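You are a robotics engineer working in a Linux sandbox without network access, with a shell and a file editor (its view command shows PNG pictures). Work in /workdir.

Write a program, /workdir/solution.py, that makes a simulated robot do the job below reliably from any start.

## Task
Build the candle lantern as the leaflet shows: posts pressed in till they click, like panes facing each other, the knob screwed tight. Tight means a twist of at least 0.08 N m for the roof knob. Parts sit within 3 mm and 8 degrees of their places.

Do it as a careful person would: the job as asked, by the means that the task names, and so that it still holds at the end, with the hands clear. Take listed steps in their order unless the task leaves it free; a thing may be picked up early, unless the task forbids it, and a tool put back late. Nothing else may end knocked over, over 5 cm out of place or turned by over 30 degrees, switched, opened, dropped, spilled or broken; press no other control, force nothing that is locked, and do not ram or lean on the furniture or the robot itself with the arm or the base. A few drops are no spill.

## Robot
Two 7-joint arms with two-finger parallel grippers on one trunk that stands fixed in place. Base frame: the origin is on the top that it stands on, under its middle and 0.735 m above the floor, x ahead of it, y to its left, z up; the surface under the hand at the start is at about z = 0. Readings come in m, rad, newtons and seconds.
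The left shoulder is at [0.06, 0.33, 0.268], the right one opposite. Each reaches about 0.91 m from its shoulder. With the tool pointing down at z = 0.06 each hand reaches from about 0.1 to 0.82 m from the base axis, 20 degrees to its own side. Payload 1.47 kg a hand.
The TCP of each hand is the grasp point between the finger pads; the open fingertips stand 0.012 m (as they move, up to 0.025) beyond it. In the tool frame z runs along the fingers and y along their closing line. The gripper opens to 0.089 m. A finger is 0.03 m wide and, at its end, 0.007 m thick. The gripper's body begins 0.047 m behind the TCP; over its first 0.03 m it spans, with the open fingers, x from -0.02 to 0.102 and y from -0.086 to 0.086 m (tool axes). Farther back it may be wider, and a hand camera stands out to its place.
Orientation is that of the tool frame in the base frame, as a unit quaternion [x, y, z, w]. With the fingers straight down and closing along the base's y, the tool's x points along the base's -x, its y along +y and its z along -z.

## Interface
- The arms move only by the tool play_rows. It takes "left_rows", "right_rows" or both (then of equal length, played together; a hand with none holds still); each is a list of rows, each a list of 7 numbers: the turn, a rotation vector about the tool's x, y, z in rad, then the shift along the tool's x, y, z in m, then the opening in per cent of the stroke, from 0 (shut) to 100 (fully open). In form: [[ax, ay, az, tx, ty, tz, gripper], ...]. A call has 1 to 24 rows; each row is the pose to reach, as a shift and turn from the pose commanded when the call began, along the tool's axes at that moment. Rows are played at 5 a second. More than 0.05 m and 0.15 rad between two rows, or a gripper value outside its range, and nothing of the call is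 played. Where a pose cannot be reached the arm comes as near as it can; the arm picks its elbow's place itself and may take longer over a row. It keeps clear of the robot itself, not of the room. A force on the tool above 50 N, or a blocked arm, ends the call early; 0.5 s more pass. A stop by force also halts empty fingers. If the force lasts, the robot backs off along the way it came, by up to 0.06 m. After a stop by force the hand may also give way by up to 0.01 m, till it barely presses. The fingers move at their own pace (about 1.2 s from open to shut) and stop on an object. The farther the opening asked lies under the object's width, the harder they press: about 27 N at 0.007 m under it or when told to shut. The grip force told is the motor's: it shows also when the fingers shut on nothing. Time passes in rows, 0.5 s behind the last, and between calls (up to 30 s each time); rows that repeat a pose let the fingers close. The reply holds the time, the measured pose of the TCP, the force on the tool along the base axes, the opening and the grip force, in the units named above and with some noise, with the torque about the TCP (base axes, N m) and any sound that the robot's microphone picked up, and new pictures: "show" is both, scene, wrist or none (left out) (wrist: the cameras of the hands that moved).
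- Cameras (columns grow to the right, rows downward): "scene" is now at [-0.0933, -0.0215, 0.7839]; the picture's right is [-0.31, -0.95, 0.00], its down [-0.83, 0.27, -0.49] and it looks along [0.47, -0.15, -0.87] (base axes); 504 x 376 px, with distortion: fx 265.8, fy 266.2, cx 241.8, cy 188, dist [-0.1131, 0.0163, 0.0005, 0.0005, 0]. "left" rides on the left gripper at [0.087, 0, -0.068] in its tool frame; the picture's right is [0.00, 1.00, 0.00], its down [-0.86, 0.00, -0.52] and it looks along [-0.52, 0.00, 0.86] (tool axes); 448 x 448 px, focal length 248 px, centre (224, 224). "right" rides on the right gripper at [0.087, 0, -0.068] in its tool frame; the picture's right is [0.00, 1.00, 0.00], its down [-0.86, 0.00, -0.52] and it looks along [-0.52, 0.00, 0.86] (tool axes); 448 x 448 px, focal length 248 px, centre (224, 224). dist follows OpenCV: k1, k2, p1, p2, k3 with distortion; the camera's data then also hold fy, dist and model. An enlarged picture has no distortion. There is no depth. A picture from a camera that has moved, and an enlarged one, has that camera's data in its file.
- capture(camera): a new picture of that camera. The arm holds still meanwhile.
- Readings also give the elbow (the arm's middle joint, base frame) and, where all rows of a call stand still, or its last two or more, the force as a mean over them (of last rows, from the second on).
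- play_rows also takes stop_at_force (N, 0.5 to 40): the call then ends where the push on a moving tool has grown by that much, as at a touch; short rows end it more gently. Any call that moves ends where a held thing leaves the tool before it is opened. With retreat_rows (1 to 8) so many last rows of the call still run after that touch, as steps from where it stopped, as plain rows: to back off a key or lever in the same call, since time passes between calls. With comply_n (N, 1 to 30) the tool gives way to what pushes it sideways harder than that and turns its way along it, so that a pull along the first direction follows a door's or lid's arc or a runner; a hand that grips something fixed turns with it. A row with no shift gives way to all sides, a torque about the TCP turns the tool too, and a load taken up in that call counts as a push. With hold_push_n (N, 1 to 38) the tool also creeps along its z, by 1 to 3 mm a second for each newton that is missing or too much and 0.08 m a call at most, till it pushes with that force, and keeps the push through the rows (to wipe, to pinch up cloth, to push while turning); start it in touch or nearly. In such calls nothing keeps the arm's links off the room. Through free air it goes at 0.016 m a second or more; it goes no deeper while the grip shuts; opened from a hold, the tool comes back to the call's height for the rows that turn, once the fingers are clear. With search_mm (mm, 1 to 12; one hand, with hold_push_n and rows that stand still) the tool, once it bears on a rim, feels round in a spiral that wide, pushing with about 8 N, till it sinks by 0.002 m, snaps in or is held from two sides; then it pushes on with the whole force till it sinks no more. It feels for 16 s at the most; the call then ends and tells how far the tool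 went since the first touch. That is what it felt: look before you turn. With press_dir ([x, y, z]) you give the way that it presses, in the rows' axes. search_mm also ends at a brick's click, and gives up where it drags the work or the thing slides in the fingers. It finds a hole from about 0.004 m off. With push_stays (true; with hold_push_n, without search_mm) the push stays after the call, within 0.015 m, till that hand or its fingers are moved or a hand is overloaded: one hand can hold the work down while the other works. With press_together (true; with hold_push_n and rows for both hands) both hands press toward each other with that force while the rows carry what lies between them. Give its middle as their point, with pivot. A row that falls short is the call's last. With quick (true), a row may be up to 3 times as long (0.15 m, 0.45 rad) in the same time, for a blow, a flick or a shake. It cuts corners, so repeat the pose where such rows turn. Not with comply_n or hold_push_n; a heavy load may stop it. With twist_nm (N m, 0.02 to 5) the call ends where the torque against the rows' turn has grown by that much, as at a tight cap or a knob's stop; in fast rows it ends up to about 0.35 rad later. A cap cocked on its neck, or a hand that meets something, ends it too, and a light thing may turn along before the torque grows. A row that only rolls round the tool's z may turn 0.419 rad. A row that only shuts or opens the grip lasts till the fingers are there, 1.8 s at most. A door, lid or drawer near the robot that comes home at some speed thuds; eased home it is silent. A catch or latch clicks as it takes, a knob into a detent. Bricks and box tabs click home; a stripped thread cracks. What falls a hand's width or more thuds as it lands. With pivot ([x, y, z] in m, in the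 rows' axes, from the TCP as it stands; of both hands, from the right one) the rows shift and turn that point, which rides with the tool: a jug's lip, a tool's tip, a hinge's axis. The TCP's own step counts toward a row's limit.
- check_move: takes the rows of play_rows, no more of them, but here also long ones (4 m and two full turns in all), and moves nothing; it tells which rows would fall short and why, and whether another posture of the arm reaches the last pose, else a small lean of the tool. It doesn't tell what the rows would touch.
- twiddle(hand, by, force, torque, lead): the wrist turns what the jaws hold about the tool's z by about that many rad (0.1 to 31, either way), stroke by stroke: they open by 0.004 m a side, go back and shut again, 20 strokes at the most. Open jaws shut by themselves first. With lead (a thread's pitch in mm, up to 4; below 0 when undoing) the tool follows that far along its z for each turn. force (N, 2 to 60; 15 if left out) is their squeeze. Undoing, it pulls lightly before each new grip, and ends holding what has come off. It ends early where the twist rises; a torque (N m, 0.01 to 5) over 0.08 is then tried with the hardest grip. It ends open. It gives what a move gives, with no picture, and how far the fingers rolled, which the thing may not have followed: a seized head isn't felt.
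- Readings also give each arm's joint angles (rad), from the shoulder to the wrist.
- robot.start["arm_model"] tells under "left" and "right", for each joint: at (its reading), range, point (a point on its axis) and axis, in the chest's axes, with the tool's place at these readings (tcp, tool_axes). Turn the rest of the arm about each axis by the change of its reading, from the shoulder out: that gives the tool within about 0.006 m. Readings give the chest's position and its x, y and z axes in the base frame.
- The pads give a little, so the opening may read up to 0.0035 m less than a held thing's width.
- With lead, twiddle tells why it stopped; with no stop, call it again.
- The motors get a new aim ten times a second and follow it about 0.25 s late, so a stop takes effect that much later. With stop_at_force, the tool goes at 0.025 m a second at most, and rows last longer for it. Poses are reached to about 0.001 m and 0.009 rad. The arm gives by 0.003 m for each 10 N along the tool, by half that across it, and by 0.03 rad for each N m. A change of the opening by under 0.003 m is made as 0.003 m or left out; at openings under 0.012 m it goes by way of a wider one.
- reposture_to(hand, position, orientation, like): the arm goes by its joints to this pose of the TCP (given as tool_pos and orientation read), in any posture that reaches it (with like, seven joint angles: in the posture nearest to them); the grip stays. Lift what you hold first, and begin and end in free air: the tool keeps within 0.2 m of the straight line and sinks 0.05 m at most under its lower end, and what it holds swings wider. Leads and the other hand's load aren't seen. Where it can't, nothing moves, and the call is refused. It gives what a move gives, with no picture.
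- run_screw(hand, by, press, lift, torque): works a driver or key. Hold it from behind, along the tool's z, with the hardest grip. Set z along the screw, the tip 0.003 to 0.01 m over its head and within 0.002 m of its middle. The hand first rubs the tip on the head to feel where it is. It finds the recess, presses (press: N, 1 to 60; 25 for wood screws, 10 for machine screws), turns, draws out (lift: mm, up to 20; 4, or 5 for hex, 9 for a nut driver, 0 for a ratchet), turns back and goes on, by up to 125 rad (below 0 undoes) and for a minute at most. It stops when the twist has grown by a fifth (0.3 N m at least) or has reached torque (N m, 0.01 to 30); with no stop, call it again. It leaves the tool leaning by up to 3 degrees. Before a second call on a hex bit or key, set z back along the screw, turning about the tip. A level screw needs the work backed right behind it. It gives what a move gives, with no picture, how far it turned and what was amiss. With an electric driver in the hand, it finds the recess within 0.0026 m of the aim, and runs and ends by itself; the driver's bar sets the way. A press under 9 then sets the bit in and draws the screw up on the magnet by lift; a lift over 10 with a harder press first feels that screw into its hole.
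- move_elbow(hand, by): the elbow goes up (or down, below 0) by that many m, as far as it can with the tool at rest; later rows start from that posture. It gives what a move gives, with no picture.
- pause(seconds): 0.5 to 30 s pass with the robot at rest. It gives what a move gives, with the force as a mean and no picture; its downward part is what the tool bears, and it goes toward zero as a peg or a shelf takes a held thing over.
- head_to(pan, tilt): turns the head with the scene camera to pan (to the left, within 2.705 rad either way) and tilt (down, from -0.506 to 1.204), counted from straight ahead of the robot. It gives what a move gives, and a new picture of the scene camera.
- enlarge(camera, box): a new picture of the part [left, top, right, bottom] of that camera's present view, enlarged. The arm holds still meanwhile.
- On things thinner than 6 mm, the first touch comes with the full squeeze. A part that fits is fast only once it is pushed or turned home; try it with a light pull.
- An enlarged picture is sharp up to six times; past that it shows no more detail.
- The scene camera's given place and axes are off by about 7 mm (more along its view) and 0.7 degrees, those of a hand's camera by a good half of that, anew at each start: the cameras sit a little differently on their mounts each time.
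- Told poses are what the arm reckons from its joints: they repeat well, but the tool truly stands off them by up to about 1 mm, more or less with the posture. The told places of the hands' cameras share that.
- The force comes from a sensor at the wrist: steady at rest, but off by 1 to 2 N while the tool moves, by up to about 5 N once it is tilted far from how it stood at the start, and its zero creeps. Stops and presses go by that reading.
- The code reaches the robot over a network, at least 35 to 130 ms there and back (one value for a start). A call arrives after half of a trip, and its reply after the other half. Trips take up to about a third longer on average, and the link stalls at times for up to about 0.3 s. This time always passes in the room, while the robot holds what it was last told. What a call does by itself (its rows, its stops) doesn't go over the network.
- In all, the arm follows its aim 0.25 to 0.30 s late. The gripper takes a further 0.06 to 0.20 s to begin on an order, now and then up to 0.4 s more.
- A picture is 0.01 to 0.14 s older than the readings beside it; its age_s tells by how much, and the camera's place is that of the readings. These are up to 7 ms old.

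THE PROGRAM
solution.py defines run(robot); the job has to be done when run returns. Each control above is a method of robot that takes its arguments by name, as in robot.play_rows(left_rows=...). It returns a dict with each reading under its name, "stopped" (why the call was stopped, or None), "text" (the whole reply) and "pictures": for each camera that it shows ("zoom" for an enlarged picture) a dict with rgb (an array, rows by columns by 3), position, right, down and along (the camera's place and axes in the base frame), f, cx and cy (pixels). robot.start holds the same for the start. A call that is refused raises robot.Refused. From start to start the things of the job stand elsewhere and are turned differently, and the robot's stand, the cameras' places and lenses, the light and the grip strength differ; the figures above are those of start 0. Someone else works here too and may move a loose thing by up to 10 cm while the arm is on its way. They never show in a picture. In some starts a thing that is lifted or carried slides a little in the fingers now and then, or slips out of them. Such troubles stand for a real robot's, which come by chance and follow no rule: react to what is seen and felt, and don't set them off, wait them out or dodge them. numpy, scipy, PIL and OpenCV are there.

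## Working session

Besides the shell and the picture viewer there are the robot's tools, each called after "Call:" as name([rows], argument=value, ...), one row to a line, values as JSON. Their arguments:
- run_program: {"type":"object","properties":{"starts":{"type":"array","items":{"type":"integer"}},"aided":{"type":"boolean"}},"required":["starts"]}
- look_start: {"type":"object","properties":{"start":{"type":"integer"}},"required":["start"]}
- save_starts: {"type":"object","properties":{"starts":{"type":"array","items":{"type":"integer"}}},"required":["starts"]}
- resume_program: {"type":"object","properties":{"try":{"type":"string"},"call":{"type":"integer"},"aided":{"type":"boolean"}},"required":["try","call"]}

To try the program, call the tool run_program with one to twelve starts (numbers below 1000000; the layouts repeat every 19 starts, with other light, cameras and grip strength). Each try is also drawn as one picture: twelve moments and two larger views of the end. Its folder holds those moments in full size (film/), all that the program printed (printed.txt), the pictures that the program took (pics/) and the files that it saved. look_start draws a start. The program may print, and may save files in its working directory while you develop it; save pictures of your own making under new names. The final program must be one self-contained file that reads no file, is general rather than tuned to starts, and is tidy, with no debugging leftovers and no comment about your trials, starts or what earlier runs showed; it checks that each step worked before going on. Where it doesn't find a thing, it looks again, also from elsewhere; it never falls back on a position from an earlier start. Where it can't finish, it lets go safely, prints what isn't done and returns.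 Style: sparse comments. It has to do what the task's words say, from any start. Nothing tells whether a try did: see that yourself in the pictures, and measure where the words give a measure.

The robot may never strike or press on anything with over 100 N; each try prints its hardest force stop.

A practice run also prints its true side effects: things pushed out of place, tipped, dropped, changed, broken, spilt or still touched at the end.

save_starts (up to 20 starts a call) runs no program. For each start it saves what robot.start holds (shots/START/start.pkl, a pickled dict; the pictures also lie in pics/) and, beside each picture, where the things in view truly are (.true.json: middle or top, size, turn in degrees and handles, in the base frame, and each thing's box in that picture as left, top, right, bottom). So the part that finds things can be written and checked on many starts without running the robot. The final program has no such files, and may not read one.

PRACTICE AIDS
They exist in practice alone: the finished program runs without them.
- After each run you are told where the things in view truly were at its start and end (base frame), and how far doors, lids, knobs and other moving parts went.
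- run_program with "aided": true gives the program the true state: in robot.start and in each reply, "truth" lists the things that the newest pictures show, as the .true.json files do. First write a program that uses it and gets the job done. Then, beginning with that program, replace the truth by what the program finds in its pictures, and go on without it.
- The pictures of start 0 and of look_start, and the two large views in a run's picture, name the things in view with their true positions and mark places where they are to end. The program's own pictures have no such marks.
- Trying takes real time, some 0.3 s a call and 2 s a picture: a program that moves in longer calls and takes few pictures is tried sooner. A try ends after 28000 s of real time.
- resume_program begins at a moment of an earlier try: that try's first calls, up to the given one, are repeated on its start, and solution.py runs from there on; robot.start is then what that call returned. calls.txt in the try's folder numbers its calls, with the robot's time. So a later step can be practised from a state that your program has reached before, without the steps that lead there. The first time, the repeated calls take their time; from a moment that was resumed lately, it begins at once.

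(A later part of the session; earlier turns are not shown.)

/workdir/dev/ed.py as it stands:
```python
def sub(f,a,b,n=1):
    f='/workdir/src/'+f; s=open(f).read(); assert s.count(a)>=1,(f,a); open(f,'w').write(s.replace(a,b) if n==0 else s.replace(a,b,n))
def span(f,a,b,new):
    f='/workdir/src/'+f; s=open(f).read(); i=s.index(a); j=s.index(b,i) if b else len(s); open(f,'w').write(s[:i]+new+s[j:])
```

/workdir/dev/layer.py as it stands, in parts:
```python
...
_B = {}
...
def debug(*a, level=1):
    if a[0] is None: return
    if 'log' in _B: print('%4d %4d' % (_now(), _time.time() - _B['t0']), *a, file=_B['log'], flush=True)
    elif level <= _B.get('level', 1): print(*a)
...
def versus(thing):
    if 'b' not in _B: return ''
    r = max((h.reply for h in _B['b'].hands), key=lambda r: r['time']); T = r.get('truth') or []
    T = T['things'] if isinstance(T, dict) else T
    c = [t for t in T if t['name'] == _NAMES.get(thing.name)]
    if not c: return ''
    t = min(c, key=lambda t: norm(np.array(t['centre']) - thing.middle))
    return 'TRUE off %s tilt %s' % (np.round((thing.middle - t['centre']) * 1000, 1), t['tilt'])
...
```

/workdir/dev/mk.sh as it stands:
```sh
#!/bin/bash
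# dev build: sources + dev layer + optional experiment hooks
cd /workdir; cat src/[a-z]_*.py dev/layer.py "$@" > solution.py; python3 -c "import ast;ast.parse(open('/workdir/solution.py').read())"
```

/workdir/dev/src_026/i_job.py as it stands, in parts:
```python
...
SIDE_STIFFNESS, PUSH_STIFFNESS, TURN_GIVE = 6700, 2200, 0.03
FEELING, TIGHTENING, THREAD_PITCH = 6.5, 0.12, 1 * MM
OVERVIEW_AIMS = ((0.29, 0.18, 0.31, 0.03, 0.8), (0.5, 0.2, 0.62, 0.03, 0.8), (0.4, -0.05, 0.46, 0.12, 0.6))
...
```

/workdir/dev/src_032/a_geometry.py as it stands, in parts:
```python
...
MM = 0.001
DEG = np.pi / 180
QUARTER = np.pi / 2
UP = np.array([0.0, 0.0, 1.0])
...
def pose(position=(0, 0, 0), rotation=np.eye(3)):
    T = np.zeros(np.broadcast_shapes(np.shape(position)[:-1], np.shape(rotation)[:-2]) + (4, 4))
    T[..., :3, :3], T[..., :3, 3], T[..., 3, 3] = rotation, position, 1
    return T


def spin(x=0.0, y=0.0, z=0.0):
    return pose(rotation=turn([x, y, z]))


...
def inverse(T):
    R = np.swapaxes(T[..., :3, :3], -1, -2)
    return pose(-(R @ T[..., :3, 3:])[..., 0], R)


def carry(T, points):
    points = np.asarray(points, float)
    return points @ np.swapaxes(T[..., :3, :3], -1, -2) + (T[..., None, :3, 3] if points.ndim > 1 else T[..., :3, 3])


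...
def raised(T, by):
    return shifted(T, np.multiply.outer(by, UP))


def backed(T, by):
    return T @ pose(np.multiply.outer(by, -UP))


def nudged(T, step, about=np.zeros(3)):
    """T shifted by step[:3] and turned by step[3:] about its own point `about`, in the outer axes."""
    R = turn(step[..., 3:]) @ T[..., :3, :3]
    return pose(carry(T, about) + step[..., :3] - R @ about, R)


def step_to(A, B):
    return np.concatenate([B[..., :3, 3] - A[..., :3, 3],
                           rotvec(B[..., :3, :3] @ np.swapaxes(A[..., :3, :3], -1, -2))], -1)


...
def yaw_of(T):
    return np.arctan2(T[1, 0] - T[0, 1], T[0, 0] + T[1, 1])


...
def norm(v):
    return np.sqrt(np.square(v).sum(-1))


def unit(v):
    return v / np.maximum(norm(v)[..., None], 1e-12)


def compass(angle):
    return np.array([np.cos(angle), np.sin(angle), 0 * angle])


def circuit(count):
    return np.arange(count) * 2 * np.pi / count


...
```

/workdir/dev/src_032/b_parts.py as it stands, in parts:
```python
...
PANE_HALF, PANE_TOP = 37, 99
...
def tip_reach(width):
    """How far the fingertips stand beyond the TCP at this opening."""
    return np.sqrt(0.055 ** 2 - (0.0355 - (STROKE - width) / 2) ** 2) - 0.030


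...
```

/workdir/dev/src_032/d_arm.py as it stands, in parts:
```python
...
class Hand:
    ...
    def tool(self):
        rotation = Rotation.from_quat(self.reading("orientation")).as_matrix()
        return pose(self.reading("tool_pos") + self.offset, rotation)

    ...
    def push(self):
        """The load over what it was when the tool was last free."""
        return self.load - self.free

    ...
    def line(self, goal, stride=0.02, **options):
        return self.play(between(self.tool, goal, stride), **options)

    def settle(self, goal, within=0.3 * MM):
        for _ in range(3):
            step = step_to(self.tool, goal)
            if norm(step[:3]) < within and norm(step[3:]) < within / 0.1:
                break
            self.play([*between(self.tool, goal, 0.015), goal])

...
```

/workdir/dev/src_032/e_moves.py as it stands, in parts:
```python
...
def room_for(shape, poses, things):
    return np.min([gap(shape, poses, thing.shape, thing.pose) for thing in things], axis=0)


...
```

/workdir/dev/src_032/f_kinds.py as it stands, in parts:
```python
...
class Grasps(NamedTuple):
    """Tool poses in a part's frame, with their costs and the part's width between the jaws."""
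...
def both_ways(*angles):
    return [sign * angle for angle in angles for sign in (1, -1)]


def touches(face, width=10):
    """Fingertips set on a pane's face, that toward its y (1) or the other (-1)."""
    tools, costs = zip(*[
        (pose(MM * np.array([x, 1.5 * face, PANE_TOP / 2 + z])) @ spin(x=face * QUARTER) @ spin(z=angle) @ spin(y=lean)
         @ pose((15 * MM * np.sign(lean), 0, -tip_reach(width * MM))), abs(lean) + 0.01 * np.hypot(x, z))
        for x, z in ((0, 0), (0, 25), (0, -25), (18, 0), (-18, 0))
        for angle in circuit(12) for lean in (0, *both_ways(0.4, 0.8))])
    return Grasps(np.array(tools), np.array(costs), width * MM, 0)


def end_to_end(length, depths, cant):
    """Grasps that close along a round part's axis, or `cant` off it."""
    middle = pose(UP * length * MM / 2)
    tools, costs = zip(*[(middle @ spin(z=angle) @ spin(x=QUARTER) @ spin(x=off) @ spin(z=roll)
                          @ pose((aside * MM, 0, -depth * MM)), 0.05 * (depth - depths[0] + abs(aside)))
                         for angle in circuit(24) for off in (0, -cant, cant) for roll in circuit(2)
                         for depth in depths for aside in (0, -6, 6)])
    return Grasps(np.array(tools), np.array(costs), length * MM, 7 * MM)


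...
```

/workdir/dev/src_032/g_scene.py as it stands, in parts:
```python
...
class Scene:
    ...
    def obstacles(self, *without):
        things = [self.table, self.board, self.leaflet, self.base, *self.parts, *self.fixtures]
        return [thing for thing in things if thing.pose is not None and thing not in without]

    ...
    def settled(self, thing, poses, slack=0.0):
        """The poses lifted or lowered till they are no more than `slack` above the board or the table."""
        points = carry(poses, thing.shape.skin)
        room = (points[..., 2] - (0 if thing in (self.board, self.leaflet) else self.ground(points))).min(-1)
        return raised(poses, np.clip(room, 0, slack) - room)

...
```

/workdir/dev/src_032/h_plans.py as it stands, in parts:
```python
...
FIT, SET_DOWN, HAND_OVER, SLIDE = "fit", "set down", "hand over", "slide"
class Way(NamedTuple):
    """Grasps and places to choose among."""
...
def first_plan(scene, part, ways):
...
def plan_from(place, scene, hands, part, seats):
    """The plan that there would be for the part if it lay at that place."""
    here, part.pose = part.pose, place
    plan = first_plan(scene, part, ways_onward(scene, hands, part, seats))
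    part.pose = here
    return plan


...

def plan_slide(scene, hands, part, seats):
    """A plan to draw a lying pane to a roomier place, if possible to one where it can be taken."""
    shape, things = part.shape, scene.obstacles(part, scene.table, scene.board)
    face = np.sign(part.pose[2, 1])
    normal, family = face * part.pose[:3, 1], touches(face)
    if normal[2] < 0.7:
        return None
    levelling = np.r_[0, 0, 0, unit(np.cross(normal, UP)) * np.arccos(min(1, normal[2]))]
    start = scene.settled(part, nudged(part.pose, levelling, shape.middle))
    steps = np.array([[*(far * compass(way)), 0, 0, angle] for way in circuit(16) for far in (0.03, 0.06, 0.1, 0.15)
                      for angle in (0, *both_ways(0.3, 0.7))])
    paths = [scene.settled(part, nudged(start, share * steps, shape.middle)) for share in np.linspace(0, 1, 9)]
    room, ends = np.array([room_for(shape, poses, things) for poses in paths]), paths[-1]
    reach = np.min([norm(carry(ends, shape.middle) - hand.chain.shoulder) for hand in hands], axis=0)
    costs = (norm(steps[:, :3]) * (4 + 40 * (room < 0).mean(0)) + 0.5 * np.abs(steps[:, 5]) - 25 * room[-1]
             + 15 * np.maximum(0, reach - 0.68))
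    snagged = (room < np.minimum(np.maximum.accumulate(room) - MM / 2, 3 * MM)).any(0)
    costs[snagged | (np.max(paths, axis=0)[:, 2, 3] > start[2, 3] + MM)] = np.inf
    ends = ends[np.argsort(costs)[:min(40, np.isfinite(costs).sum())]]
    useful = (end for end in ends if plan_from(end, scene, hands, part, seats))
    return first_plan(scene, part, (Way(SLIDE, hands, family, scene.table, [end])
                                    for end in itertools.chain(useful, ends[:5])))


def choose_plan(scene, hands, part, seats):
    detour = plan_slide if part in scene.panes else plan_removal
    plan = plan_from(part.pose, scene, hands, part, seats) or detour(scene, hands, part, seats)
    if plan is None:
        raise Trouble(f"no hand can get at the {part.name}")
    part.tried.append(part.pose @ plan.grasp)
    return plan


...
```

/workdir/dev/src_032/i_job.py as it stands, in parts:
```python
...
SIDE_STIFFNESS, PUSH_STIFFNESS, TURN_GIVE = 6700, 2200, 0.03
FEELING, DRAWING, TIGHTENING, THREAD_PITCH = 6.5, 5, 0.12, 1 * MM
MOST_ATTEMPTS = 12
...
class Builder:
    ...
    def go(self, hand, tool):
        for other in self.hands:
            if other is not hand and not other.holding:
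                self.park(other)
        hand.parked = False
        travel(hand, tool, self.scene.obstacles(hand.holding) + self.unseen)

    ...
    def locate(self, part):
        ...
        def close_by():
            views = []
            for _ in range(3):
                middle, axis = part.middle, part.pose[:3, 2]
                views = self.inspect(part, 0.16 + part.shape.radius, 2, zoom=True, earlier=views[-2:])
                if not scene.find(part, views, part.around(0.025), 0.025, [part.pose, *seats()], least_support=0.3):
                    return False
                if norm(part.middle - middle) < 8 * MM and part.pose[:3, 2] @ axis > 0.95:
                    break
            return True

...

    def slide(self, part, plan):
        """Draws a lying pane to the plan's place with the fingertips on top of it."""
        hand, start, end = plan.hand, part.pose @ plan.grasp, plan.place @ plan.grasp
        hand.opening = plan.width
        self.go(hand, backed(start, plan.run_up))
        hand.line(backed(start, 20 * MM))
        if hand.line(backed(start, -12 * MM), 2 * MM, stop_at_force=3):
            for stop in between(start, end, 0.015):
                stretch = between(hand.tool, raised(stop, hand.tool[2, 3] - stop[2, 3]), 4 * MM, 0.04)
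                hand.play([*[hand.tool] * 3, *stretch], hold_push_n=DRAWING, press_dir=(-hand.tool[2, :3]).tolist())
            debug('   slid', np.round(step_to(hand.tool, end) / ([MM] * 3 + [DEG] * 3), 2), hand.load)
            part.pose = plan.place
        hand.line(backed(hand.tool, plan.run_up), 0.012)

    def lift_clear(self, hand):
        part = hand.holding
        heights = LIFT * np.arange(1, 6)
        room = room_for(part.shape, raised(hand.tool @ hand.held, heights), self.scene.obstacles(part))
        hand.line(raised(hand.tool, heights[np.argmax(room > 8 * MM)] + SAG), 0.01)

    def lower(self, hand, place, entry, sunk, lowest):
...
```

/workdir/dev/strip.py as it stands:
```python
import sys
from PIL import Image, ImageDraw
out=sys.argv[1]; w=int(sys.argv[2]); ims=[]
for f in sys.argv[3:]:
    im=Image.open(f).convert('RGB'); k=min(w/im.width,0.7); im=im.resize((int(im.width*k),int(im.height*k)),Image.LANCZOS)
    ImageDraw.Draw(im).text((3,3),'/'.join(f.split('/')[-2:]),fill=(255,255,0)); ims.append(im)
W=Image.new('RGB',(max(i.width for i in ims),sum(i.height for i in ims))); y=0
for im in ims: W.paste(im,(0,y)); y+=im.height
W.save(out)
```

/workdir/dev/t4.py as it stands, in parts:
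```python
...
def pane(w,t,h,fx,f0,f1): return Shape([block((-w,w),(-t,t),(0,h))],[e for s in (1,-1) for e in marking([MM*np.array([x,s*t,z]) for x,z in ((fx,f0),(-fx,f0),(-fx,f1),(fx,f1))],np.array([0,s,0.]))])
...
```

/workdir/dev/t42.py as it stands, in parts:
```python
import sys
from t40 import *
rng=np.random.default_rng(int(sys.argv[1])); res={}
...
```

```bash
cd /workdir && cat src/g_scene.py; cat dev/hook_drop.py dev/res.py dev/ed.py
```

```text
# ---------------------------------------------------------------- the scene

class Scene:
    """What is known of the things on the table."""

    def __init__(self, hands):
        self.table = Thing("table", TABLE, pose())
        self.board, self.leaflet, self.base = Thing("board", BOARD), Thing("leaflet", LEAFLET), Thing("base", BASE)
        self.candle = Part("candle", CANDLE, CANDLE_KIND, self.base)
        self.posts = [Part("post", POST, POST_KIND, self.base) for _ in POST_SEATS]
        self.panes = [Part(name, shape, PANE_KIND, self.base)
                      for name, shape in (("orange pane", ORANGE_PANE), ("white pane", WHITE_PANE)) for _ in range(2)]
        self.roof = Part("roof", ROOF, ROOF_KIND, self.base)
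        self.knob = Part("knob", KNOB, KNOB_KIND, self.roof)
        self.parts = [self.candle, *self.posts, *self.panes, self.roof, self.knob]
        self.giver = Thing("hand that offers a pane", None)
        self.fixtures = [self.giver, Thing("mast", MAST, pose())]
        self.fixtures += [Thing("arm", ARM_FOOT, pose(hand.chain.shoulder * [1, 1, 0])) for hand in hands]

    def obstacles(self, *without):
        things = [self.table, self.board, self.leaflet, self.base, *self.parts, *self.fixtures]
        return [thing for thing in things if thing.pose is not None and thing not in without]

    def sights(self, *without):
        """The shapes that can hide something in a picture, with their poses."""
        return [(thing.shape, thing.pose) for thing in self.obstacles(self.table, self.board, *without)
                if not thing.lost]

    def note_holders(self):
        """Adds the cleats, the rack and the stands, which are where the parts in them stand."""
        holders = [(CLEATS, self.base.pose, yaw_of(self.base.pose))]
        holders += [(RACK, post.pose, yaw_of(self.board.pose)) for post in self.posts if not post.lost]
        holders += [(STAND, pane.pose, yaw_of(pane.pose)) for pane in self.panes if not pane.lost]
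        for shape, place, yaw in holders:
            if tilt_of(place) < 10 * DEG:
                self.fixtures.append(Thing("holder", shape, flat([*place[:2, 3], BOARD_TOP * MM], yaw)))

    def move_host(self, host, place):
        host.pose = place
        for part in self.parts:
            if part.host is host and part.seat is not None:
                self.move_host(part, place @ part.seat)

    def free_seats(self, part):
        """The poses in its host's frame that are open to the part."""
        seats = part.kind.seats
        for other in self.parts:
            if other.kind is part.kind and other.seat is not None:
                seats = [seat for seat in seats if norm((seat - other.seat)[:3, 3]) > MM]
                if part in self.panes:
                    alike = other.shape is part.shape
                    seats = [seat for seat in seats if (norm((seat + other.seat)[:2, 3]) < MM) == alike]
        return np.array([seat @ spin(z=angle) for seat in seats for angle in circuit(part.kind.turns)])

    def seat_poses(self, part):
        return [] if part.host.lost else list(part.host.pose @ self.free_seats(part)[::part.kind.turns])

    def seat_under(self, part, begun=False):
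        """The free seat that the part is in (or has at least begun to enter), or None."""
        seats = self.free_seats(part)
        here = inverse(part.host.pose) @ part.pose
        point = np.zeros(3) if begun else part.shape.middle
        off = carry(here, point) - carry(seats, point)
        off[:, 2] -= np.clip(off[:, 2], 0, begun * (part.kind.entry - 3 * MM))
        turned = norm(step_to(seats, here)[:, 3:]) if part.kind.turns < 24 else np.full(len(seats), tilt_of(here))
        k = np.argmin(norm(off) + 0.02 * turned)
        debug('   seat', part.name, begun, 'off %s turned %.1f' % (np.round(off[k] / MM, 1), turned[k] / DEG))
        return seats[k] if norm(off[k]) < 2.5 * MM and turned[k] < (10 if begun else 6) * DEG else None

    def free_spots(self, part):
        """Clear places near the base, best on the board."""
        spots = np.array([(x, y, 0) for x in np.arange(0.19, 0.6, 0.025) for y in np.arange(-0.3, 0.3, 0.025)])
        spots[:, 2] = self.ground(spots)
        room = np.min([thing.shape.distance(carry(inverse(thing.pose), spots + 5 * MM * UP))
                       for thing in self.obstacles(part, self.table, self.board)], axis=0)
        room = np.minimum(room, np.abs(self.off_board(spots))) - part.shape.radius
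        merit = np.minimum(room, 0.07) - 0.1 * norm(spots - self.base.middle) + 0.03 * (spots[:, 2] > 0)
        merit[room < 0.015] = -np.inf
        chosen = []
        while len(chosen) < 4 and np.isfinite(merit.max()):
            chosen.append(spots[merit.argmax()])
            merit[norm(spots - chosen[-1]) < 0.1] = -np.inf
        return chosen

    def off_board(self, points):
        return (np.abs(carry(inverse(self.board.pose), points)[..., :2]) - BOARD.points.max(0)[:2]).max(-1)

    def ground(self, points):
        return np.zeros(points.shape[:-1]) if self.board.lost else BOARD_TOP * MM * (self.off_board(points) < 0)

    def settled(self, thing, poses, slack=0.0):
        """The poses lifted or lowered till they are no more than `slack` above the board or the table."""
        points = carry(poses, thing.shape.skin)
        room = (points[..., 2] - (0 if thing in (self.board, self.leaflet) else self.ground(points))).min(-1)
        return raised(poses, np.clip(room, 0, slack) - room)

    def hope(self, thing, poses):
        """Below 1 where a close look has missed the thing before."""
        middles = carry(poses, thing.shape.middle)
        return 0.3 ** sum(norm(middles - spot) < 0.04 for spot in thing.vacant)

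    def guesses(self, thing, evidence, area, slack):
        """A few unlike poses within the area that the colours suggest, on the board and off it."""
        shape = thing.shape
        stride = np.clip(np.ptp(shape.points[:, 0]) / 6, 5 * MM, 30 * MM)
        xs, ys = (np.arange(low, high + MM, stride) for low, high in area.T)
        grid = np.array(list(itertools.product(xs, ys, np.arange(0, slack + MM, 0.02))))
        for level in np.unique(self.ground(grid)):
            spots, poses = grid[self.ground(grid) == level] + level * UP, []
            for rest in shape.rests:
                origin = -carry(rest, shape.middle) * [1, 1, 0] - UP * carry(rest, shape.points)[:, 2].min()
                tried = shifted(rest, spots + origin)
                poses += list(tried[np.argsort(-evidence.promise(tried, 13))[:60]])
            poses = np.array(poses)
            gains, middles = evidence.promise(poses) * self.hope(thing, poses), carry(poses, shape.middle)
            least = max(0, gains.max() / 2)
            for _ in range(8 if thing is self.knob else 4):
                k = gains.argmax()
                if gains[k] <= least:
                    break
                yield poses[k]
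                alike = poses[:, :3, 2] @ poses[k, :3, 2] > 0.6
                gains[alike & (norm(middles - middles[k]) < 0.7 * shape.radius)] = 0

    def credit(self, thing, T, views):
        """Below 1 for a pose that is mostly hidden; 0 for one inside another thing."""
        shape, others = thing.shape, self.sights(thing)
        inner = carry(T, shape.middle + 0.6 * (shape.skin - shape.middle))
        if any((other.distance(carry(inverse(place), inner)) < -MM).mean() > 0.4 for other, place in others
               if other not in (CLEATS, RACK, STAND, LEAFLET)):
            return 0
        seen, whole = (sum(len(visible_edges(view, shape, T, view.camera, hiding)) for view in views)
                       for hiding in (others, ()))
        return min(1, 2 * seen / max(whole, 1))

    def find(self, thing, views, area=WORK_AREA, slack=0.0, hints=(), least_support=0.15):
        """Looks for the thing in the views; returns whether it is there."""
        shape, others = thing.shape, self.sights(thing)
        evidence = Evidence(views, shape, others)
        loose = thing in self.parts
        reach = np.clip(shape.radius / 5, 4 * MM, 20 * MM)
        spreads = [(reach, reach, 0, 0, 0, 0.2)] + [(reach, reach, 3 * MM, 0.2, 0.2, 0.2)] * loose
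        doubt = [max(2, shape.radius / MM / 12)] * 2 + [2 * loose, 4 * loose, 4 * loose, 4]
        guesses = [evidence.improve(T, spread, lambda poses: self.settled(thing, poses, slack))
                   for T in self.guesses(thing, evidence, area, slack) for spread in spreads]

        def judged(T):
            T, support = refine(views, shape, T, doubt, others)
            support *= self.credit(thing, T, views)
            gain, seen = np.ravel(evidence.rate(T[None]))
            debug('     find', thing.name, show(T), 'gain %.0f ratio %.2f support %.2f' % (gain * 1e6, gain / (seen + 1e-9), support), _B.setdefault('supports', {}).update({T.tobytes(): support}) or '', level=2)
            borne_out = gain >= 0.05 * seen and support > least_support
            return borne_out * support ** 2 * (gain + 0.2 * shape.radius ** 2) * self.hope(thing, T), T

        best, most, rivals = None, 0, [*hints, *guesses]
        while rivals:
            merit, T = max(map(judged, rivals), key=lambda option: option[0])
            if merit <= 1.02 * most:
                break
            best, most, rivals = T, merit, [T @ twin for twin in shape.twins]
            debug(None, _B.update(support=_B['supports'][T.tobytes()]))
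        if best is not None:
            if thing in self.panes and tilt_of(best) > 20 * DEG and hangs_down(views, best):
                best = best @ pose(PANE_TOP * MM * UP) @ spin(y=np.pi)
            thing.pose, thing.lost = self.settled(thing, best, np.inf), False
            debug('   found', thing.name, show(thing.pose), 'support %.2f' % _B['support'], versus(thing))
        sketch('find_' + thing.name, views, [(shape, best)], others)
        return best is not None



# ---- practice only: lets carried parts fall, to exercise the recoveries
_P = {'candle': 0.0, 'post': 0.5, 'orange pane': 0.6, 'white pane': 0.6, 'roof': 0.4, 'knob': 0.7}
def _hook(b):
    rng = np.random.default_rng(int(abs(b.hands[0].told_lens[0, 3]) * 1e9 + b.hands[0].f * 1e4 + int(b.hands[0].robot.start['pictures']['left']['rgb'].sum())))
    due, done = {}, set()
    take, play, attempt = b.take, Hand.play, b.attempt
    def take2(part, plan):
        take(part, plan)
        if part not in done and plan.aim == FIT:
            done.add(part)
            if rng.random() < _P[part.name]: due[part] = int(rng.integers(3, 17))
    def play2(self, poses, **o):
        part = self.holding
        if part in due:
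            n = due[part]
            if n < len(poses):
                del due[part]; poses = list(poses) + [poses[-1]] * 3; wide = self.width + 6 * MM
                rows = [[*map(float, rotvec(M[:3, :3])), *map(float, M[:3, 3]), percent(self.opening if k < n else wide)] for k, M in enumerate(inverse(self.tool) @ np.array(poses[:n + 3]))]
                self.holding, self.opening = None, wide
                self.call('play_rows', **{self.side + '_rows': rows})
                part.pose, part.lost = self.tool @ self.held, True
                raise Trouble(f"DROP {part.name} {part.middle.round(2)}")
            due[part] -= len(poses)
        return play(self, poses, **o)
    real = b.build
    def build():
        g = globals(); say = print; g['print'] = lambda *a, **k: say(*a, **k) if k else None; g['MOST_ATTEMPTS'] = 8
        try: real()
        finally:
            del g['print']
            print('; '.join(f"{p.name}:{p.attempts}{'' if p.seat is not None else ' FAILED'}" for p in b.scene.parts if p.troubles))
    locate = b.locate
    def locate2(part):
        try: locate(part)
        finally: debug('  LOC', part.name, 'lost' if part.lost else '', part.middle.round(3), 'tilt %d' % np.degrees(tilt_of(part.pose)), versus(part))
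    b.take, Hand.play, b.build, b.locate = take2, play2, build, locate2
_B['hook'] = _hook
"""res.py RUN SKETCH: writes dev/hook_resume.py, which restores the scene as it was at that sketch"""
import sys,base64,zlib
from data import *
run_,k=sys.argv[1:3]; n=int(run_.split('start')[1])
S=pickle.load(open(f'/workdir/shots/{n}/start.pkl','rb'))
for p in S['pictures'].values(): p['rgb']=np.zeros_like(p['rgb'])
cal={}
for f in sorted(glob.glob(f'/workdir/runs/{run_}/k*.pkl')):
    d=pickle.load(open(f,'rb'))
    for v in d['views']:
        for side,h in zip(('left','right'),d['hands']):
            if norm(toolpose(h,side)[:3,3]-v['tool'][:3,3])<6e-3: cal.setdefault(side,(v['mount'],v['cast'],v['tool'][:3,3]-toolpose(h,side)[:3,3]))
print({k:v[2] for k,v in cal.items()})
st=dict(start=S,cal=cal,first=kload(run_+'/k001')[1]['scene'],scene=kload(run_+'/'+k)[1]['scene'])
open('/workdir/dev/hook_resume.py','w').write('''
import base64,zlib
_S=_pickle.loads(zlib.decompress(base64.b64decode(%r)))
_run=run
class _Proxy:
    def __init__(s,r): s.r=r; s.start=_S['start']
    def __getattr__(s,n): return getattr(s.r,n)
def run(robot):
    def hook(b):
        sc=b.scene; L=[sc.board,sc.leaflet,sc.base,*sc.parts]
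        for t,(p,lost,seat) in zip(L,_S['first']): t.pose,t.lost=p,lost
        sc.note_holders()
        for t,(p,lost,seat) in zip(L,_S['scene']):
            t.pose,t.lost=p,lost
            if t in sc.parts: t.seat=seat; t.fastened|=seat is not None
        for h in b.hands:
            h.reply={**h.reply,**robot.start}; h.mount[:],h.cast[:],h.offset=_S['cal'][h.side]
        b.unseen=[]; b.survey=lambda:None; attempt=b.attempt
        b.attempt=lambda part: attempt(part) if part.seat is None else None
    _B['hook']=hook
    _run(_Proxy(robot))
''' % base64.b64encode(zlib.compress(pickle.dumps(st))))
def sub(f,a,b,n=1):
    f='/workdir/src/'+f; s=open(f).read(); assert s.count(a)>=1,(f,a); open(f,'w').write(s.replace(a,b) if n==0 else s.replace(a,b,n))
def span(f,a,b,new):
    f='/workdir/src/'+f; s=open(f).read(); i=s.index(a); j=s.index(b,i) if b else len(s); open(f,'w').write(s[:i]+new+s[j:])
```

```bash
cd /workdir/dev && cat > /tmp/e.py <<'EOF'
import sys; sys.path.insert(0,'/workdir/dev')
from ed import *
span('f_kinds.py','def touches(','def end_to_end','''def pane_edges(face):
    """Frames on a pane's edges, with x outward and z out of its face toward y (1) or out of the other (-1)."""
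    middle = pose(UP * PANE_TOP / 2 * MM) @ spin(x=-face * QUARTER)
    return [middle @ spin(z=angle) @ pose((half * MM, 0, 0))
            for angle, half in zip(circuit(4), (PANE_HALF, PANE_TOP / 2) * 2)]


def shoves(edge, width=16 * MM):
    """Fingertips set behind an edge, upright or leaning over the pane."""
    tools, costs = zip(*[
        (edge @ pose(MM * np.array([4, aside, 0.5])) @ spin(y=-lean) @ pose((15 * MM, 0, tip_reach(width)))
         @ spin(z=roll) @ spin(y=np.pi), lean + 0.1 * abs(aside))
        for aside in (0, -8, 8) for lean in (0.05, 0.3, 0.6) for roll in circuit(4)])
    return Grasps(np.array(tools), np.array(costs), width, 0)


''')
span('h_plans.py','def plan_slide(','def choose_plan','''def plan_slide(scene, hands, part, seats):
    """A plan to push a lying pane by an edge to a roomier place, if possible to one where it can be taken."""
    shape, things = part.shape, scene.obstacles(part, scene.table, scene.board)
    face = np.sign(part.pose[2, 1])
    normal, options = face * part.pose[:3, 1], []
    if normal[2] < 0.7:
        return None
    levelling = np.r_[0, 0, 0, unit(np.cross(normal, UP)) * np.arccos(min(1, normal[2]))]
    start = scene.settled(part, nudged(part.pose, levelling, shape.middle))
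    for edge in pane_edges(face):
        steps = np.array([[*(-far * compass(yaw_of(start @ edge) + angle / 2 + skew)), 0, 0, angle]
                          for far in (0.015, 0.03, 0.06, 0.1, 0.15) for skew in (0, -0.2, 0.2)
                          for angle in (0, *both_ways(0.2, 0.4, 0.8)) if abs(angle) < far / 0.07])
        paths = [scene.settled(part, nudged(start, share * steps, shape.middle)) for share in np.linspace(0, 1, 9)]
        room, ends = np.array([room_for(shape, poses, things) for poses in paths]), paths[-1]
        reach = np.min([norm(carry(ends, shape.middle) - hand.chain.shoulder) for hand in hands], axis=0)
        costs = (norm(steps[:, :3]) * (4 + 40 * (room < 0).mean(0)) + 0.5 * np.abs(steps[:, 5]) - 25 * room[-1]
                 + 15 * np.maximum(0, reach - 0.68))
        snagged = (room < np.minimum(np.maximum.accumulate(room) - MM / 2, MM)).any(0)
        costs[snagged | (np.max(paths, axis=0)[:, 2, 3] > start[2, 3] + MM)] = np.inf
        options += [(costs[k], Way(SLIDE, hands, shoves(edge), scene.table, [ends[k]]))
                    for k in np.argsort(costs)[:15] if np.isfinite(costs[k])]
    roomiest = None
    for _, way in sorted(options, key=lambda option: option[0]):
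        plan = first_plan(scene, part, [way])
        if plan and plan_from(plan.place, scene, hands, part, seats):
            return plan
        roomiest = roomiest or plan
    return roomiest


''')
span('i_job.py','    def slide(','    def lift_clear','''    def slide(self, part, plan):
        """Pushes a lying pane to the plan's place, with the fingertips just clear of what it lies on."""
        hand, start, end = plan.hand, part.pose @ plan.grasp, plan.place @ plan.grasp
        hand.opening = plan.width
        self.go(hand, backed(start, plan.run_up))
        hand.settle(backed(start, 25 * MM), MM)
        hand.free = hand.load
        if not hand.line(start, 2 * MM, stop_at_force=3):
            hand.line(raised(start, -4 * MM), MM, stop_at_force=3)
        touch = hand.tool[2, 3] + max(0, hand.push[2]) / PUSH_STIFFNESS - start[2, 3]
        debug('   touch %.1f' % (touch / MM), hand.push.round(1), np.round(step_to(start, hand.tool) / ([MM] * 3 + [DEG] * 3), 2))
        if touch < 2 * MM:
            rise = max(touch + 0.6 * MM, -2 * MM)
            hand.settle(raised(start, rise))
            hand.line(raised(end, rise), 4 * MM, stop_at_force=6)
            debug('   slid', np.round(step_to(hand.tool, end) / ([MM] * 3 + [DEG] * 3), 2), hand.push.round(1))
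            part.pose = self.scene.settled(part, hand.tool @ inverse(plan.grasp))
        hand.line(backed(hand.tool, plan.run_up), 0.012)

''')
sub('i_job.py','FEELING, DRAWING, TIGHTENING, THREAD_PITCH = 6.5, 5, 0.12, 1 * MM','FEELING, TIGHTENING, THREAD_PITCH = 6.5, 0.12, 1 * MM')
EOF
python3 /tmp/e.py; cat t40.py | head -30; sed -i 's/for _ in range(3):/for _ in range(5):/' t42.py; export OMP_NUM_THREADS=1; cat dv.py | head -20; timeout 500 python3 t44.py "033_start231,k033,orange pane" "033_start235,k027,orange pane"
```

```text
from data import *
def stage(n=13, panes=1, first=3):
    b=surveyed(n); sc=b.scene; b.unseen=[]
    def put(p,seat): p.seat=seat; p.fastened=True; p.pose=p.host.pose@seat
    put(sc.candle,CANDLE_KIND.seats[0])
    for p,s in zip(sc.posts,POST_SEATS): put(p,s)
    for p,k in zip(sc.panes[:panes],(first,first+2,first+1)): put(p,PANE_SEATS[k%4])
    return b
def lying(sc,part,x,y,yaw,face=1):
    A=flat((0,0,0),yaw)@spin(x=face*QUARTER); return sc.settled(part,shifted(A,np.array([x,y,0])-carry(A,part.shape.middle)))
if __name__=='__main__':
    b=stage(); sc=b.scene; part=sc.panes[1]
    sc.leaflet.pose=flat((0.815,0.272,0),yaw_of(sc.leaflet.pose))
    part.pose=lying(sc,part,0.61,0.15,0,-1); print(show(part.pose),part.pose[:3,2])
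    seats=sc.free_seats(part); plan=choose_plan(sc,b.hands,part,seats)
    print(plan.aim,plan.hand.side,show(plan.grasp),show(plan.place))
    part.pose=plan.place; sc.fixtures.append(Thing('hand',gripper(plan.width),plan.place@plan.grasp))
    print('second',first_plan(sc,part,[next(ways_onward(sc,[b.hands[1]],part,seats))]))
    print('picks'); why(b,part,part.pose@PANE_KIND.upright.tools,[0.003,0.023])
    drops=(sc.base.pose@seats[:,None]@PANE_KIND.upright.tools[None]).reshape(-1,4,4)
    print('drops'); why(b,part,drops,[0.003,0.015])
    print('above'); why(b,part,raised(drops,0.14),[0.003,0.015])
    sc.fixtures.pop()
    p=first_plan(sc,part,[next(ways_onward(sc,[b.hands[1]],part,seats))]); print('without the giver',p and p.cost)
"""dev helpers: load the sources and pictures, draw overlays"""
import glob, pickle, os, time
exec(''.join(open(f).read() for f in sorted(glob.glob('/workdir/src/[a-z]_*.py'))+['/workdir/dev/layer.py']))
np.set_printoptions(precision=4, suppress=True, linewidth=170)
def toolpose(r,h): return pose(r[h+'_tool_pos'], Rotation.from_quat(r[h+'_orientation']).as_matrix())
def load(f, mount=None, h='right'):
    P, r = pickle.load(open('/workdir/runs/'+f+'.pkl' if not f.startswith('/') else f,'rb'))
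    g = None
    v = View(P, np.eye(4) if mount is None else mount, np.zeros(3), [(gripper(r[h+'_width']),toolpose(r,h))] if h!='scene' else []); v.r=r
    return v
def overlay(v, items, others=(), k=2, gamma=0.65, col=(0,255,255)):
    im = cv2.resize((255*(v.rgb/255.)**gamma).astype(np.uint8), None, fx=k, fy=k, interpolation=cv2.INTER_CUBIC).copy()
    for shape,T in items:
        idx = visible_edges(v, shape, T, v.camera, others)
        for u in v.project(carry(T, shape.at[idx])):
            cv2.circle(im, tuple(np.round(((u+.5)*k-.5)*8).astype(int)), 8, col, -1, cv2.LINE_AA, 3)
    return im
def save(ims, name='a', cols=2):
    H=max(i.shape[0] for i in ims); W=max(i.shape[1] for i in ims); rows=(len(ims)+cols-1)//cols
    o=np.zeros((rows*H,cols*W,3),np.uint8)
033_start231 k033 orange pane [ 0.654 -0.021  0.011] > slide right 11.1 lean 2 [ 0.714 -0.025  0.011] tilt 90 > hand over right 7.8 lean 0 [ 0.42  -0.005  0.285] tilt 45 12 s
033_start235 k027 orange pane [0.769 0.099 0.011] > slide left 11.4 lean 33 [0.669 0.099 0.011] tilt 90 > hand over left 6.9 lean 0 [0.42  0.005 0.285] tilt 45 2 s
```

```bash
cd /workdir/dev && cat > /tmp/e.py <<'EOF'
import sys; sys.path.insert(0,'/workdir/dev')
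from ed import *
span('i_job.py','        if not hand.line(start, 2 * MM, stop_at_force=3):','            hand.settle(raised(start, rise))','''        touched = any(hand.line(stop, 2 * MM, stop_at_force=3) for stop in (start, raised(start, -6 * MM)))
        rise = (hand.tool - start)[2, 3] + hand.push[2] / PUSH_STIFFNESS + 0.7 * MM if touched else -MM
        debug('   touch', touched, 'rise %.1f' % (rise / MM), hand.push.round(1), np.round(step_to(start, hand.tool) / ([MM] * 3 + [DEG] * 3), 2))
        if rise < 2 * MM:
''')
EOF
python3 /tmp/e.py; export OMP_NUM_THREADS=1; sed -i 's/^from t40 import \*/from t40 import *\nimport dv; dv._B["level"]=0/' t42.py; (timeout 560 python3 t42.py 1 80 > /tmp/a.txt 2>&1 & timeout 560 python3 t42.py 2 80 > /tmp/b.txt 2>&1; wait); tail -3 /tmp/a.txt /tmp/b.txt 2>/dev/null || (tail -n3 /tmp/a.txt; tail -n3 /tmp/b.txt)
```

```text
{'hand over > fit': 59, 'NONE': 13, 'slide > hand over > fit': 7, 'slide > slide > hand over > fit': 1} 168
NONE [(0.805, -0.03), (0.861, -0.153), (0.866, -0.037), (0.79, -0.025), (0.827, -0.115), (0.842, -0.038), (0.859, -0.164), (0.863, 0.106), (0.807, -0.037), (0.878, -0.018), (0.86, -0.047), (0.912, -0.14), (0.682, -0.023)]
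{'hand over > fit': 53, 'NONE': 21, 'slide > hand over > fit': 5, 'slide > slide > hand over > fit': 1} 244
NONE [(0.68, -0.011), (0.83, 0.048), (0.819, -0.067), (0.826, 0.004), (0.839, 0.003), (0.868, 0.032), (0.828, 0.009), (0.844, -0.142), (0.876, 0.039), (0.838, 0.022), (0.818, 0.038), (0.935, -0.185), (0.822, -0.045), (0.85, -0.079)]
```

Call:
save_starts(starts=[231,233,235])

```text
shots/231: start.pkl, pics/000_scene.true.json, pics/000_right.true.json, pics/000_left.true.json
shots/233: start.pkl, pics/000_scene.true.json, pics/000_right.true.json, pics/000_left.true.json
shots/235: start.pkl, pics/000_scene.true.json, pics/000_right.true.json, pics/000_left.true.json
```

```bash
cd /workdir/dev && cat > /tmp/e.py <<'EOF'
import sys; sys.path.insert(0,'/workdir/dev')
from ed import *
span('f_kinds.py','def shoves(','def end_to_end','''def shoves(edge, width=16 * MM):
    """Fingertips set behind an edge, upright or leaning over the pane."""
    tools, costs = zip(*[
        (edge @ pose(MM * np.array([3.5 + 3 * np.tan(lean), aside, 0.5])) @ spin(y=-lean)
         @ pose((15 * MM, 0, tip_reach(width))) @ spin(z=roll) @ spin(y=np.pi), lean + 0.1 * abs(aside))
        for aside in (0, -8, 8) for lean in (0.05, 0.3, 0.6, 0.85, 1.05) for roll in circuit(4 if lean < 0.7 else 2)])
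    return Grasps(np.array(tools), np.array(costs), width, 0)


''')
EOF
python3 /tmp/e.py; export OMP_NUM_THREADS=1; (timeout 560 python3 t42.py 1 80 > /tmp/a.txt 2>&1 & timeout 560 python3 t42.py 2 80 > /tmp/b.txt 2>&1; wait); tail -n3 /tmp/a.txt; tail -n3 /tmp/b.txt; grep -n -B2 -A6 "^ *920 \|^920" ../runs/033_start231/calls.txt | cut -c1-150 | head -12; grep -h "LOC .*pane" ../runs/0{28,29,30,31,33}_*/log.txt | grep -v "tilt [0-9] " | awk '{print $4,$6,$7,$8,$9,$10,$11}' | sed 's/\[ /[/' | cut -c1-40 | sort -u -k2,2 | awk '{printf "%s | ", $0}' | head -c 2500
```

```text
{'hand over > fit': 59, 'slide > slide > hand over > fit': 2, 'slide > hand over > fit': 8, 'NONE': 11} 185
NONE [(0.866, -0.037), (0.79, -0.025), (0.827, -0.115), (0.842, -0.038), (0.859, -0.164), (0.863, 0.106), (0.807, -0.037), (0.878, -0.018), (0.86, -0.047), (0.912, -0.14), (0.682, -0.023)]
{'hand over > fit': 53, 'NONE': 18, 'slide > hand over > fit': 8, 'slide > slide > hand over > fit': 1} 273
NONE [(0.68, -0.011), (0.83, 0.048), (0.819, -0.067), (0.826, 0.004), (0.839, 0.003), (0.868, 0.032), (0.828, 0.009), (0.876, 0.039), (0.838, 0.022), (0.818, 0.038), (0.935, -0.185), (0.822, -0.045), (0.85, -0.079), (0.836, -0.096)]
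white [0.335 0.19 0.006] tilt 93 TRUE | white [0.411 -0.177 0.009] tilt 85 | orange [0.438 -0.094 0.045] tilt 89 | orange [0.449 -0.074 0.024] tilt 89 | orange [0.456 -0.084 0.055] tilt 25 | orange [0.457 -0.072 0.011] tilt 90 | orange [0.459 -0.07 0.012] tilt 88 | orange [0.472 -0.09 0.057] tilt 18 | orange [0.476 -0.187 0.011] tilt 90 | white [0.511 0.043 0.046] tilt 89 TRUE | white [0.514 0.076 0.021] tilt 82 TRUE | white [0.519 0.028 0.049] tilt 85 TRUE | white [0.539 0.086 0.011] tilt 89 TRUE | orange [0.547 0.041 0.011] tilt 89 TRUE | white [0.552 0.003 0.044] tilt 90 TRUE | white [0.565 0.013 0.046] tilt 89 TRUE | white [0.578 -0.027 0.02 ] tilt | white [0.584 -0.074 0.027] tilt 108 | white [0.601 -0.024 0.011] tilt 90 | white [0.606 -0.023 0.011] tilt 90 | orange [0.607 -0.027 0.011] tilt 89 | white [0.62 -0.002 0.022] tilt 85 | orange [0.621 -0.04 0.02 ] tilt | white [0.625 0.018 0.024] tilt 105 TRUE | orange [0.629 -0.154 0.011] tilt 90 | orange [0.651 -0.047 0.022] tilt 78 | orange [0.654 -0.021 0.011] tilt 89 | orange [0.655 -0.021 0.011] tilt 89 | orange [0.656 -0.021 0.011] tilt 90 | orange [0.657 -0.021 0.011] tilt 89 | orange [0.658 -0.021 0.011] tilt 90 | orange [0.659 -0.021 0.011] tilt 90 | orange [0.66 0.015 0.027] tilt 74 TRUE | orange [0.663 0.049 0.057] tilt 15 TRUE | orange [0.666 0.048 0.057] tilt 15 TRUE | orange [0.689 -0.086 0.061] tilt 69 | white [0.698 -0.01 0.011] tilt 89 | white [0.708 -0.042 0.011] tilt 90 | white [0.71 -0.043 0.02 ] tilt | orange [0.721 0.106 0.011] tilt 90 TRUE | white [0.734 0.079 0.021] tilt 90 TRUE | white [0.735 -0.144 0.018] tilt 104 | white [0.736 -0.154 0.011] tilt 90 | orange [0.741 0.111 0.014] tilt 81 TRUE | orange [0.765 0.099 0.011] tilt 90 TRUE | orange [0.766 0.099 0.011] tilt 89 TRUE | orange [0.767 0.099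 0.011] tilt 89 TRUE | orange [0.768 0.099 0.011] tilt 89 TRUE | orange [0.769 0.099 0.011] tilt 89 TRUE | orange [0.771 -0.018 0.02 ] tilt | orange [0.772 -0.018 0.02 ] tilt | orange [0.777 0.073 0.023] tilt 75 TRUE | orange [0.785 0.16 0.029] tilt 90 TRUE | orange [0.786 0.16 0.028] tilt 90 TRUE | orange [0.829 -0.053 0.011] tilt 79 | white [0.838 -0.143 0.009] tilt 98 | white [0.846 -0.089 0.044] tilt 98 | orange lost [0.675 0.032 0.035] tilt 89 | 
```

```bash
cd /workdir/dev && export OMP_NUM_THREADS=1 && python3 res.py 033_start231 k033 && cat > hook_short.py <<'EOF'

_inner = run
def run(robot):
    _attempt = Builder.attempt
    def attempt(self, part):
        if _B.setdefault('only', part) is not part: raise SystemExit
        try: return _attempt(self, part)
        finally: debug('  AFTER', part.name, part.middle.round(3), versus(part))
    Builder.attempt = attempt
    globals()['MOST_ATTEMPTS'] = 4
    try: _inner(robot)
    except SystemExit: print('enough')
EOF
cd .. && dev/mk.sh dev/hook_resume.py dev/hook_short.py; sed -n '918,922p' runs/033_start231/calls.txt | cut -c1-120
```

```text
{'left': array([0.0001, 0.0001, 0.0005]), 'right': array([-0.0001, -0.0001,  0.0008])}
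```

```bash
cd /workdir; wc -l runs/033_start231/calls.txt; head -5 runs/033_start231/calls.txt | cut -c1-200; tail -3 runs/033_start231/calls.txt | cut -c1-200;  wc -l runs/033_start235/calls.txt
```

```text
687 runs/033_start231/calls.txt
1 1.2 s play_rows
2 2.0 s play_rows
3 7.0 s play_rows
4 11.8 s play_rows
5 14.6 s play_rows
685 1441.6 s play_rows
686 1448.0 s play_rows
687 1452.0 s play_rows
637 runs/033_start235/calls.txt
```

```bash
cd /workdir; awk '$2>912 && $2<935' runs/033_start231/calls.txt; awk '$2>595 && $2<615' runs/033_start235/calls.txt
```

```text
477 916.6 s play_rows
478 919.8 s play_rows
479 920.8 s play_rows
480 920.8 s enlarge
481 933.5 s play_rows
349 596.9 s play_rows
350 597.9 s play_rows
351 597.9 s enlarge
352 602.0 s play_rows
353 603.0 s play_rows
354 603.0 s enlarge
355 610.1 s play_rows
356 611.1 s play_rows
357 614.4 s play_rows
```

Call:
resume_program(try="033_start231", call=480, aided=true)

```text
start 231: the program ran to its end; ended at 1070 s after 55 calls; force stops 0; side effects: none; picture: runs/035_start231/film.png
truly, at the start (base frame, m): red candle middle [0.229, 0.196, 0.009], turned -53.0 degrees; orange lantern pane middle [0.62, -0.092, 0.059], turned 0.0 degrees; orange lantern pane middle [0.735, 0.038, 0.059], turned 0.0 degrees; white lantern pane middle [0.735, -0.092, 0.059], turned 0.0 degrees; white lantern pane middle [0.62, 0.038, 0.059], turned 0.0 degrees; lantern roof middle [0.2, -0.08, 0.035], turned 0.0 degrees; lantern post middle [0.16, 0.055, 0.071], turned 0.0 degrees; lantern post middle [0.22, 0.055, 0.071], turned 0.0 degrees; lantern post middle [0.28, 0.055, 0.071], turned 0.0 degrees; lantern post middle [0.34, 0.055, 0.071], turned 0.0 degrees; roof knob middle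 [0.325, -0.13, 0.025], turned 0.0 degrees; lantern base middle [0.46, -0.03, 0.022], turned 0.0 degrees; green work board middle [0.46, -0.02, 0.014], turned 0.0 degrees; lantern leaflet middle [0.818, 0.253, 0.133], turned 1.0 degrees
truly, at the end (base frame, m): red candle middle [0.46, -0.03, 0.038], turned -90.0 degrees; orange lantern pane middle [0.461, -0.073, 0.079], turned 0.0 degrees; orange lantern pane middle [0.662, -0.017, 0.011], turned -61.0 degrees; white lantern pane middle [0.735, -0.092, 0.059], turned 0.0 degrees; white lantern pane middle [0.62, 0.037, 0.058], turned 0.0 degrees; lantern roof middle [0.2, -0.08, 0.035], turned 0.0 degrees; lantern post middle [0.418, -0.072, 0.077], turned 91.0 degrees; lantern post middle [0.418, 0.012, 0.077], turned 0.0 degrees; lantern post middle [0.502, -0.072, 0.077], turned 90.0 degrees; lantern post middle [0.502, 0.012, 0.077], turned 0.0 degrees; roof knob middle [0.325, -0.13, 0.025], turned 0.0 degrees
Trying again: no hand can get at the orange pane.
Trying again: no hand can get at the orange pane.
Trying again: no hand can get at the orange pane.
Stopped: the orange pane could not be fitted.
Not done: orange pane, white pane, white pane, roof, knob.
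```

```bash
cd /workdir; grep -vE "plans|  find |seat|slant|sketch" runs/035_start231/log.txt | cut -c1-220; python3 dev/strip.py v/a.png 1100 $(ls runs/035_start231/k*.jpg | head -2)
```

```text
 920    0 PART candle 
 920    0 PART post 
 920    0 PART post 
 920    0 PART post 
 920    0 PART post 
 920    0 PART orange pane 
 920    0 PART orange pane 
 933    9    found orange pane p [612.3 -46.4  10.5] rv [51.6 91.4 91.5] support 0.67 TRUE off [ 0.7  0.2 -0.4] tilt 90
 933   22   plan orange pane right cost 11.48 STAGE slide p [  0.   26.2 -17.4] rv [   0.   130.4 -124.1] -> table p [666.8 -11.7  10.5] rv [75.6 58.3 58.3]
 962   38    touch True rise 0.1 [-0.8  0.3  0.6  0.  -0.   0. ] [ 0.2   0.53 -0.88 -0.31  0.06 -0.04]
 969   46    slid [-0.15  0.67 -0.92 -0.24 -0.29 -0.13] [-1.8 -1.4  2.8 -0.  -0.1 -0. ]
 971   48   AFTER orange pane [ 0.715 -0.025  0.011] TRUE off [52.7 -7.7 -0.1] tilt 90
 984   58    found orange pane p [618.8 -41.6  10.7] rv [52.4 90.  90.3] support 0.67 TRUE off [-0.  -0.3  0. ] tilt 90
1001   70    found orange pane p [619.1 -40.8  10.7] rv [52.6 90.  90.2] support 0.50 TRUE off [ 0.3  0.4 -0.1] tilt 90
1001   76   AFTER orange pane [ 0.662 -0.017  0.011] TRUE off [ 0.3  0.4 -0.1] tilt 90
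1001   76 TROUBLE no hand can get at the orange pane
1021   88    found orange pane p [619.3 -41.2  10.7] rv [52.7 90.3 90.2] support 0.61 TRUE off [ 0.4  0.1 -0.3] tilt 90
1021   94   AFTER orange pane [ 0.662 -0.017  0.011] TRUE off [ 0.4  0.1 -0.3] tilt 90
1021   94 TROUBLE no hand can get at the orange pane
1035  104    found orange pane p [705.6   7.1  11.1] rv [ 80.8 -47.4 -47. ] support 0.65 TRUE off [ 0.5 -0.2 -0.1] tilt 90
1057  118    found orange pane p [705.6   7.2  10.9] rv [ 80.7 -47.5 -47. ] support 0.50 TRUE off [ 0.4 -0.1 -0.2] tilt 90
1057  123   AFTER orange pane [ 0.662 -0.017  0.011] TRUE off [ 0.4 -0.1 -0.2] tilt 90
1057  123 TROUBLE no hand can get at the orange pane
```

View /workdir/v/a.png

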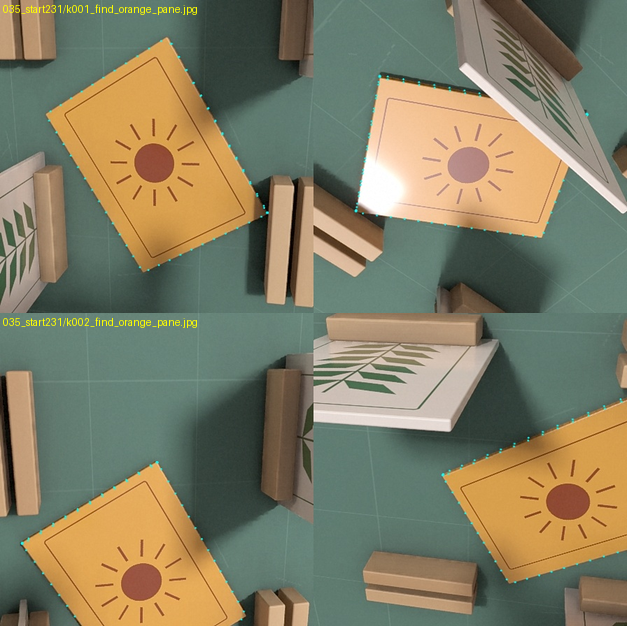

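```bash
cd /workdir/dev && cat > /tmp/e.py <<'EOF'
import sys; sys.path.insert(0,'/workdir/dev')
from ed import *
sub('i_job.py',"rise = (hand.tool - start)[2, 3] + hand.push[2] / PUSH_STIFFNESS + 0.7 * MM if touched else -MM","rise = (hand.tool - start)[2, 3] + (hand.push[2] - 2) / PUSH_STIFFNESS if touched else -MM")
sub('i_job.py',"4 * MM, stop_at_force=6)\n            debug('   slid'","4 * MM, stop_at_force=9)\n            debug('   slid'")
sub('i_job.py',"with the fingertips just clear of what it lies on","with the fingertips grazing what it lies on")
EOF
python3 /tmp/e.py; cd ..; dev/mk.sh dev/hook_resume.py dev/hook_short.py
```

```text
(no output)
```

Call:
resume_program(try="033_start231", call=480, aided=true)

```text
start 231: the program ran to its end; ended at 1207 s after 141 calls; force stops 0; side effects: none; picture: runs/036_start231/film.png
truly, at the start (base frame, m): red candle middle [0.229, 0.196, 0.009], turned -53.0 degrees; orange lantern pane middle [0.62, -0.092, 0.059], turned 0.0 degrees; orange lantern pane middle [0.735, 0.038, 0.059], turned 0.0 degrees; white lantern pane middle [0.735, -0.092, 0.059], turned 0.0 degrees; white lantern pane middle [0.62, 0.038, 0.059], turned 0.0 degrees; lantern roof middle [0.2, -0.08, 0.035], turned 0.0 degrees; lantern post middle [0.16, 0.055, 0.071], turned 0.0 degrees; lantern post middle [0.22, 0.055, 0.071], turned 0.0 degrees; lantern post middle [0.28, 0.055, 0.071], turned 0.0 degrees; lantern post middle [0.34, 0.055, 0.071], turned 0.0 degrees; roof knob middle [0.325, -0.13, 0.025], turned 0.0 degrees; lantern base middle [0.46, -0.03, 0.022], turned 0.0 degrees; green work board middle [0.46, -0.02, 0.014], turned 0.0 degrees; lantern leaflet middle [0.818, 0.253, 0.133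], turned 1.0 degrees
truly, at the end (base frame, m): red candle middle [0.46, -0.03, 0.038], turned -90.0 degrees; orange lantern pane middle [0.461, -0.073, 0.079], turned 0.0 degrees; orange lantern pane middle [0.46, 0.012, 0.079], turned 0.0 degrees; white lantern pane middle [0.735, -0.093, 0.058], turned 0.0 degrees; white lantern pane middle [0.62, 0.04, 0.059], turned 0.0 degrees; lantern roof middle [0.2, -0.08, 0.035], turned 0.0 degrees; lantern post middle [0.418, -0.072, 0.077], turned 91.0 degrees; lantern post middle [0.418, 0.012, 0.077], turned 0.0 degrees; lantern post middle [0.502, -0.072, 0.077], turned 90.0 degrees; lantern post middle [0.502, 0.012, 0.077], turned 0.0 degrees; roof knob middle [0.325, -0.13, 0.025], turned 0.0 degrees; lantern base middle [0.46, -0.03, 0.022], turned 0.0 degrees; green work board middle [0.46, -0.02, 0.014], turned 0.0 degrees; teal pyjama shorts middle [0.38, -0.165, -0.099], its own corners (two of the hem, then the upper outer ends) [[0.063, -0.403, -0.096], [0.697, -0.403, -0.096], [0.579, 0.077, -0.096], [0.185, 0.076, -0.091]], the middle of its top edge [0.38, 0.077, -0.1], 100% lying open; pressing board middle [0.38, -0.163, -0.105], turned 0.0 degrees; lantern leaflet middle [0.818, 0.253, 0.133], turned 1.0 degrees
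enough
```

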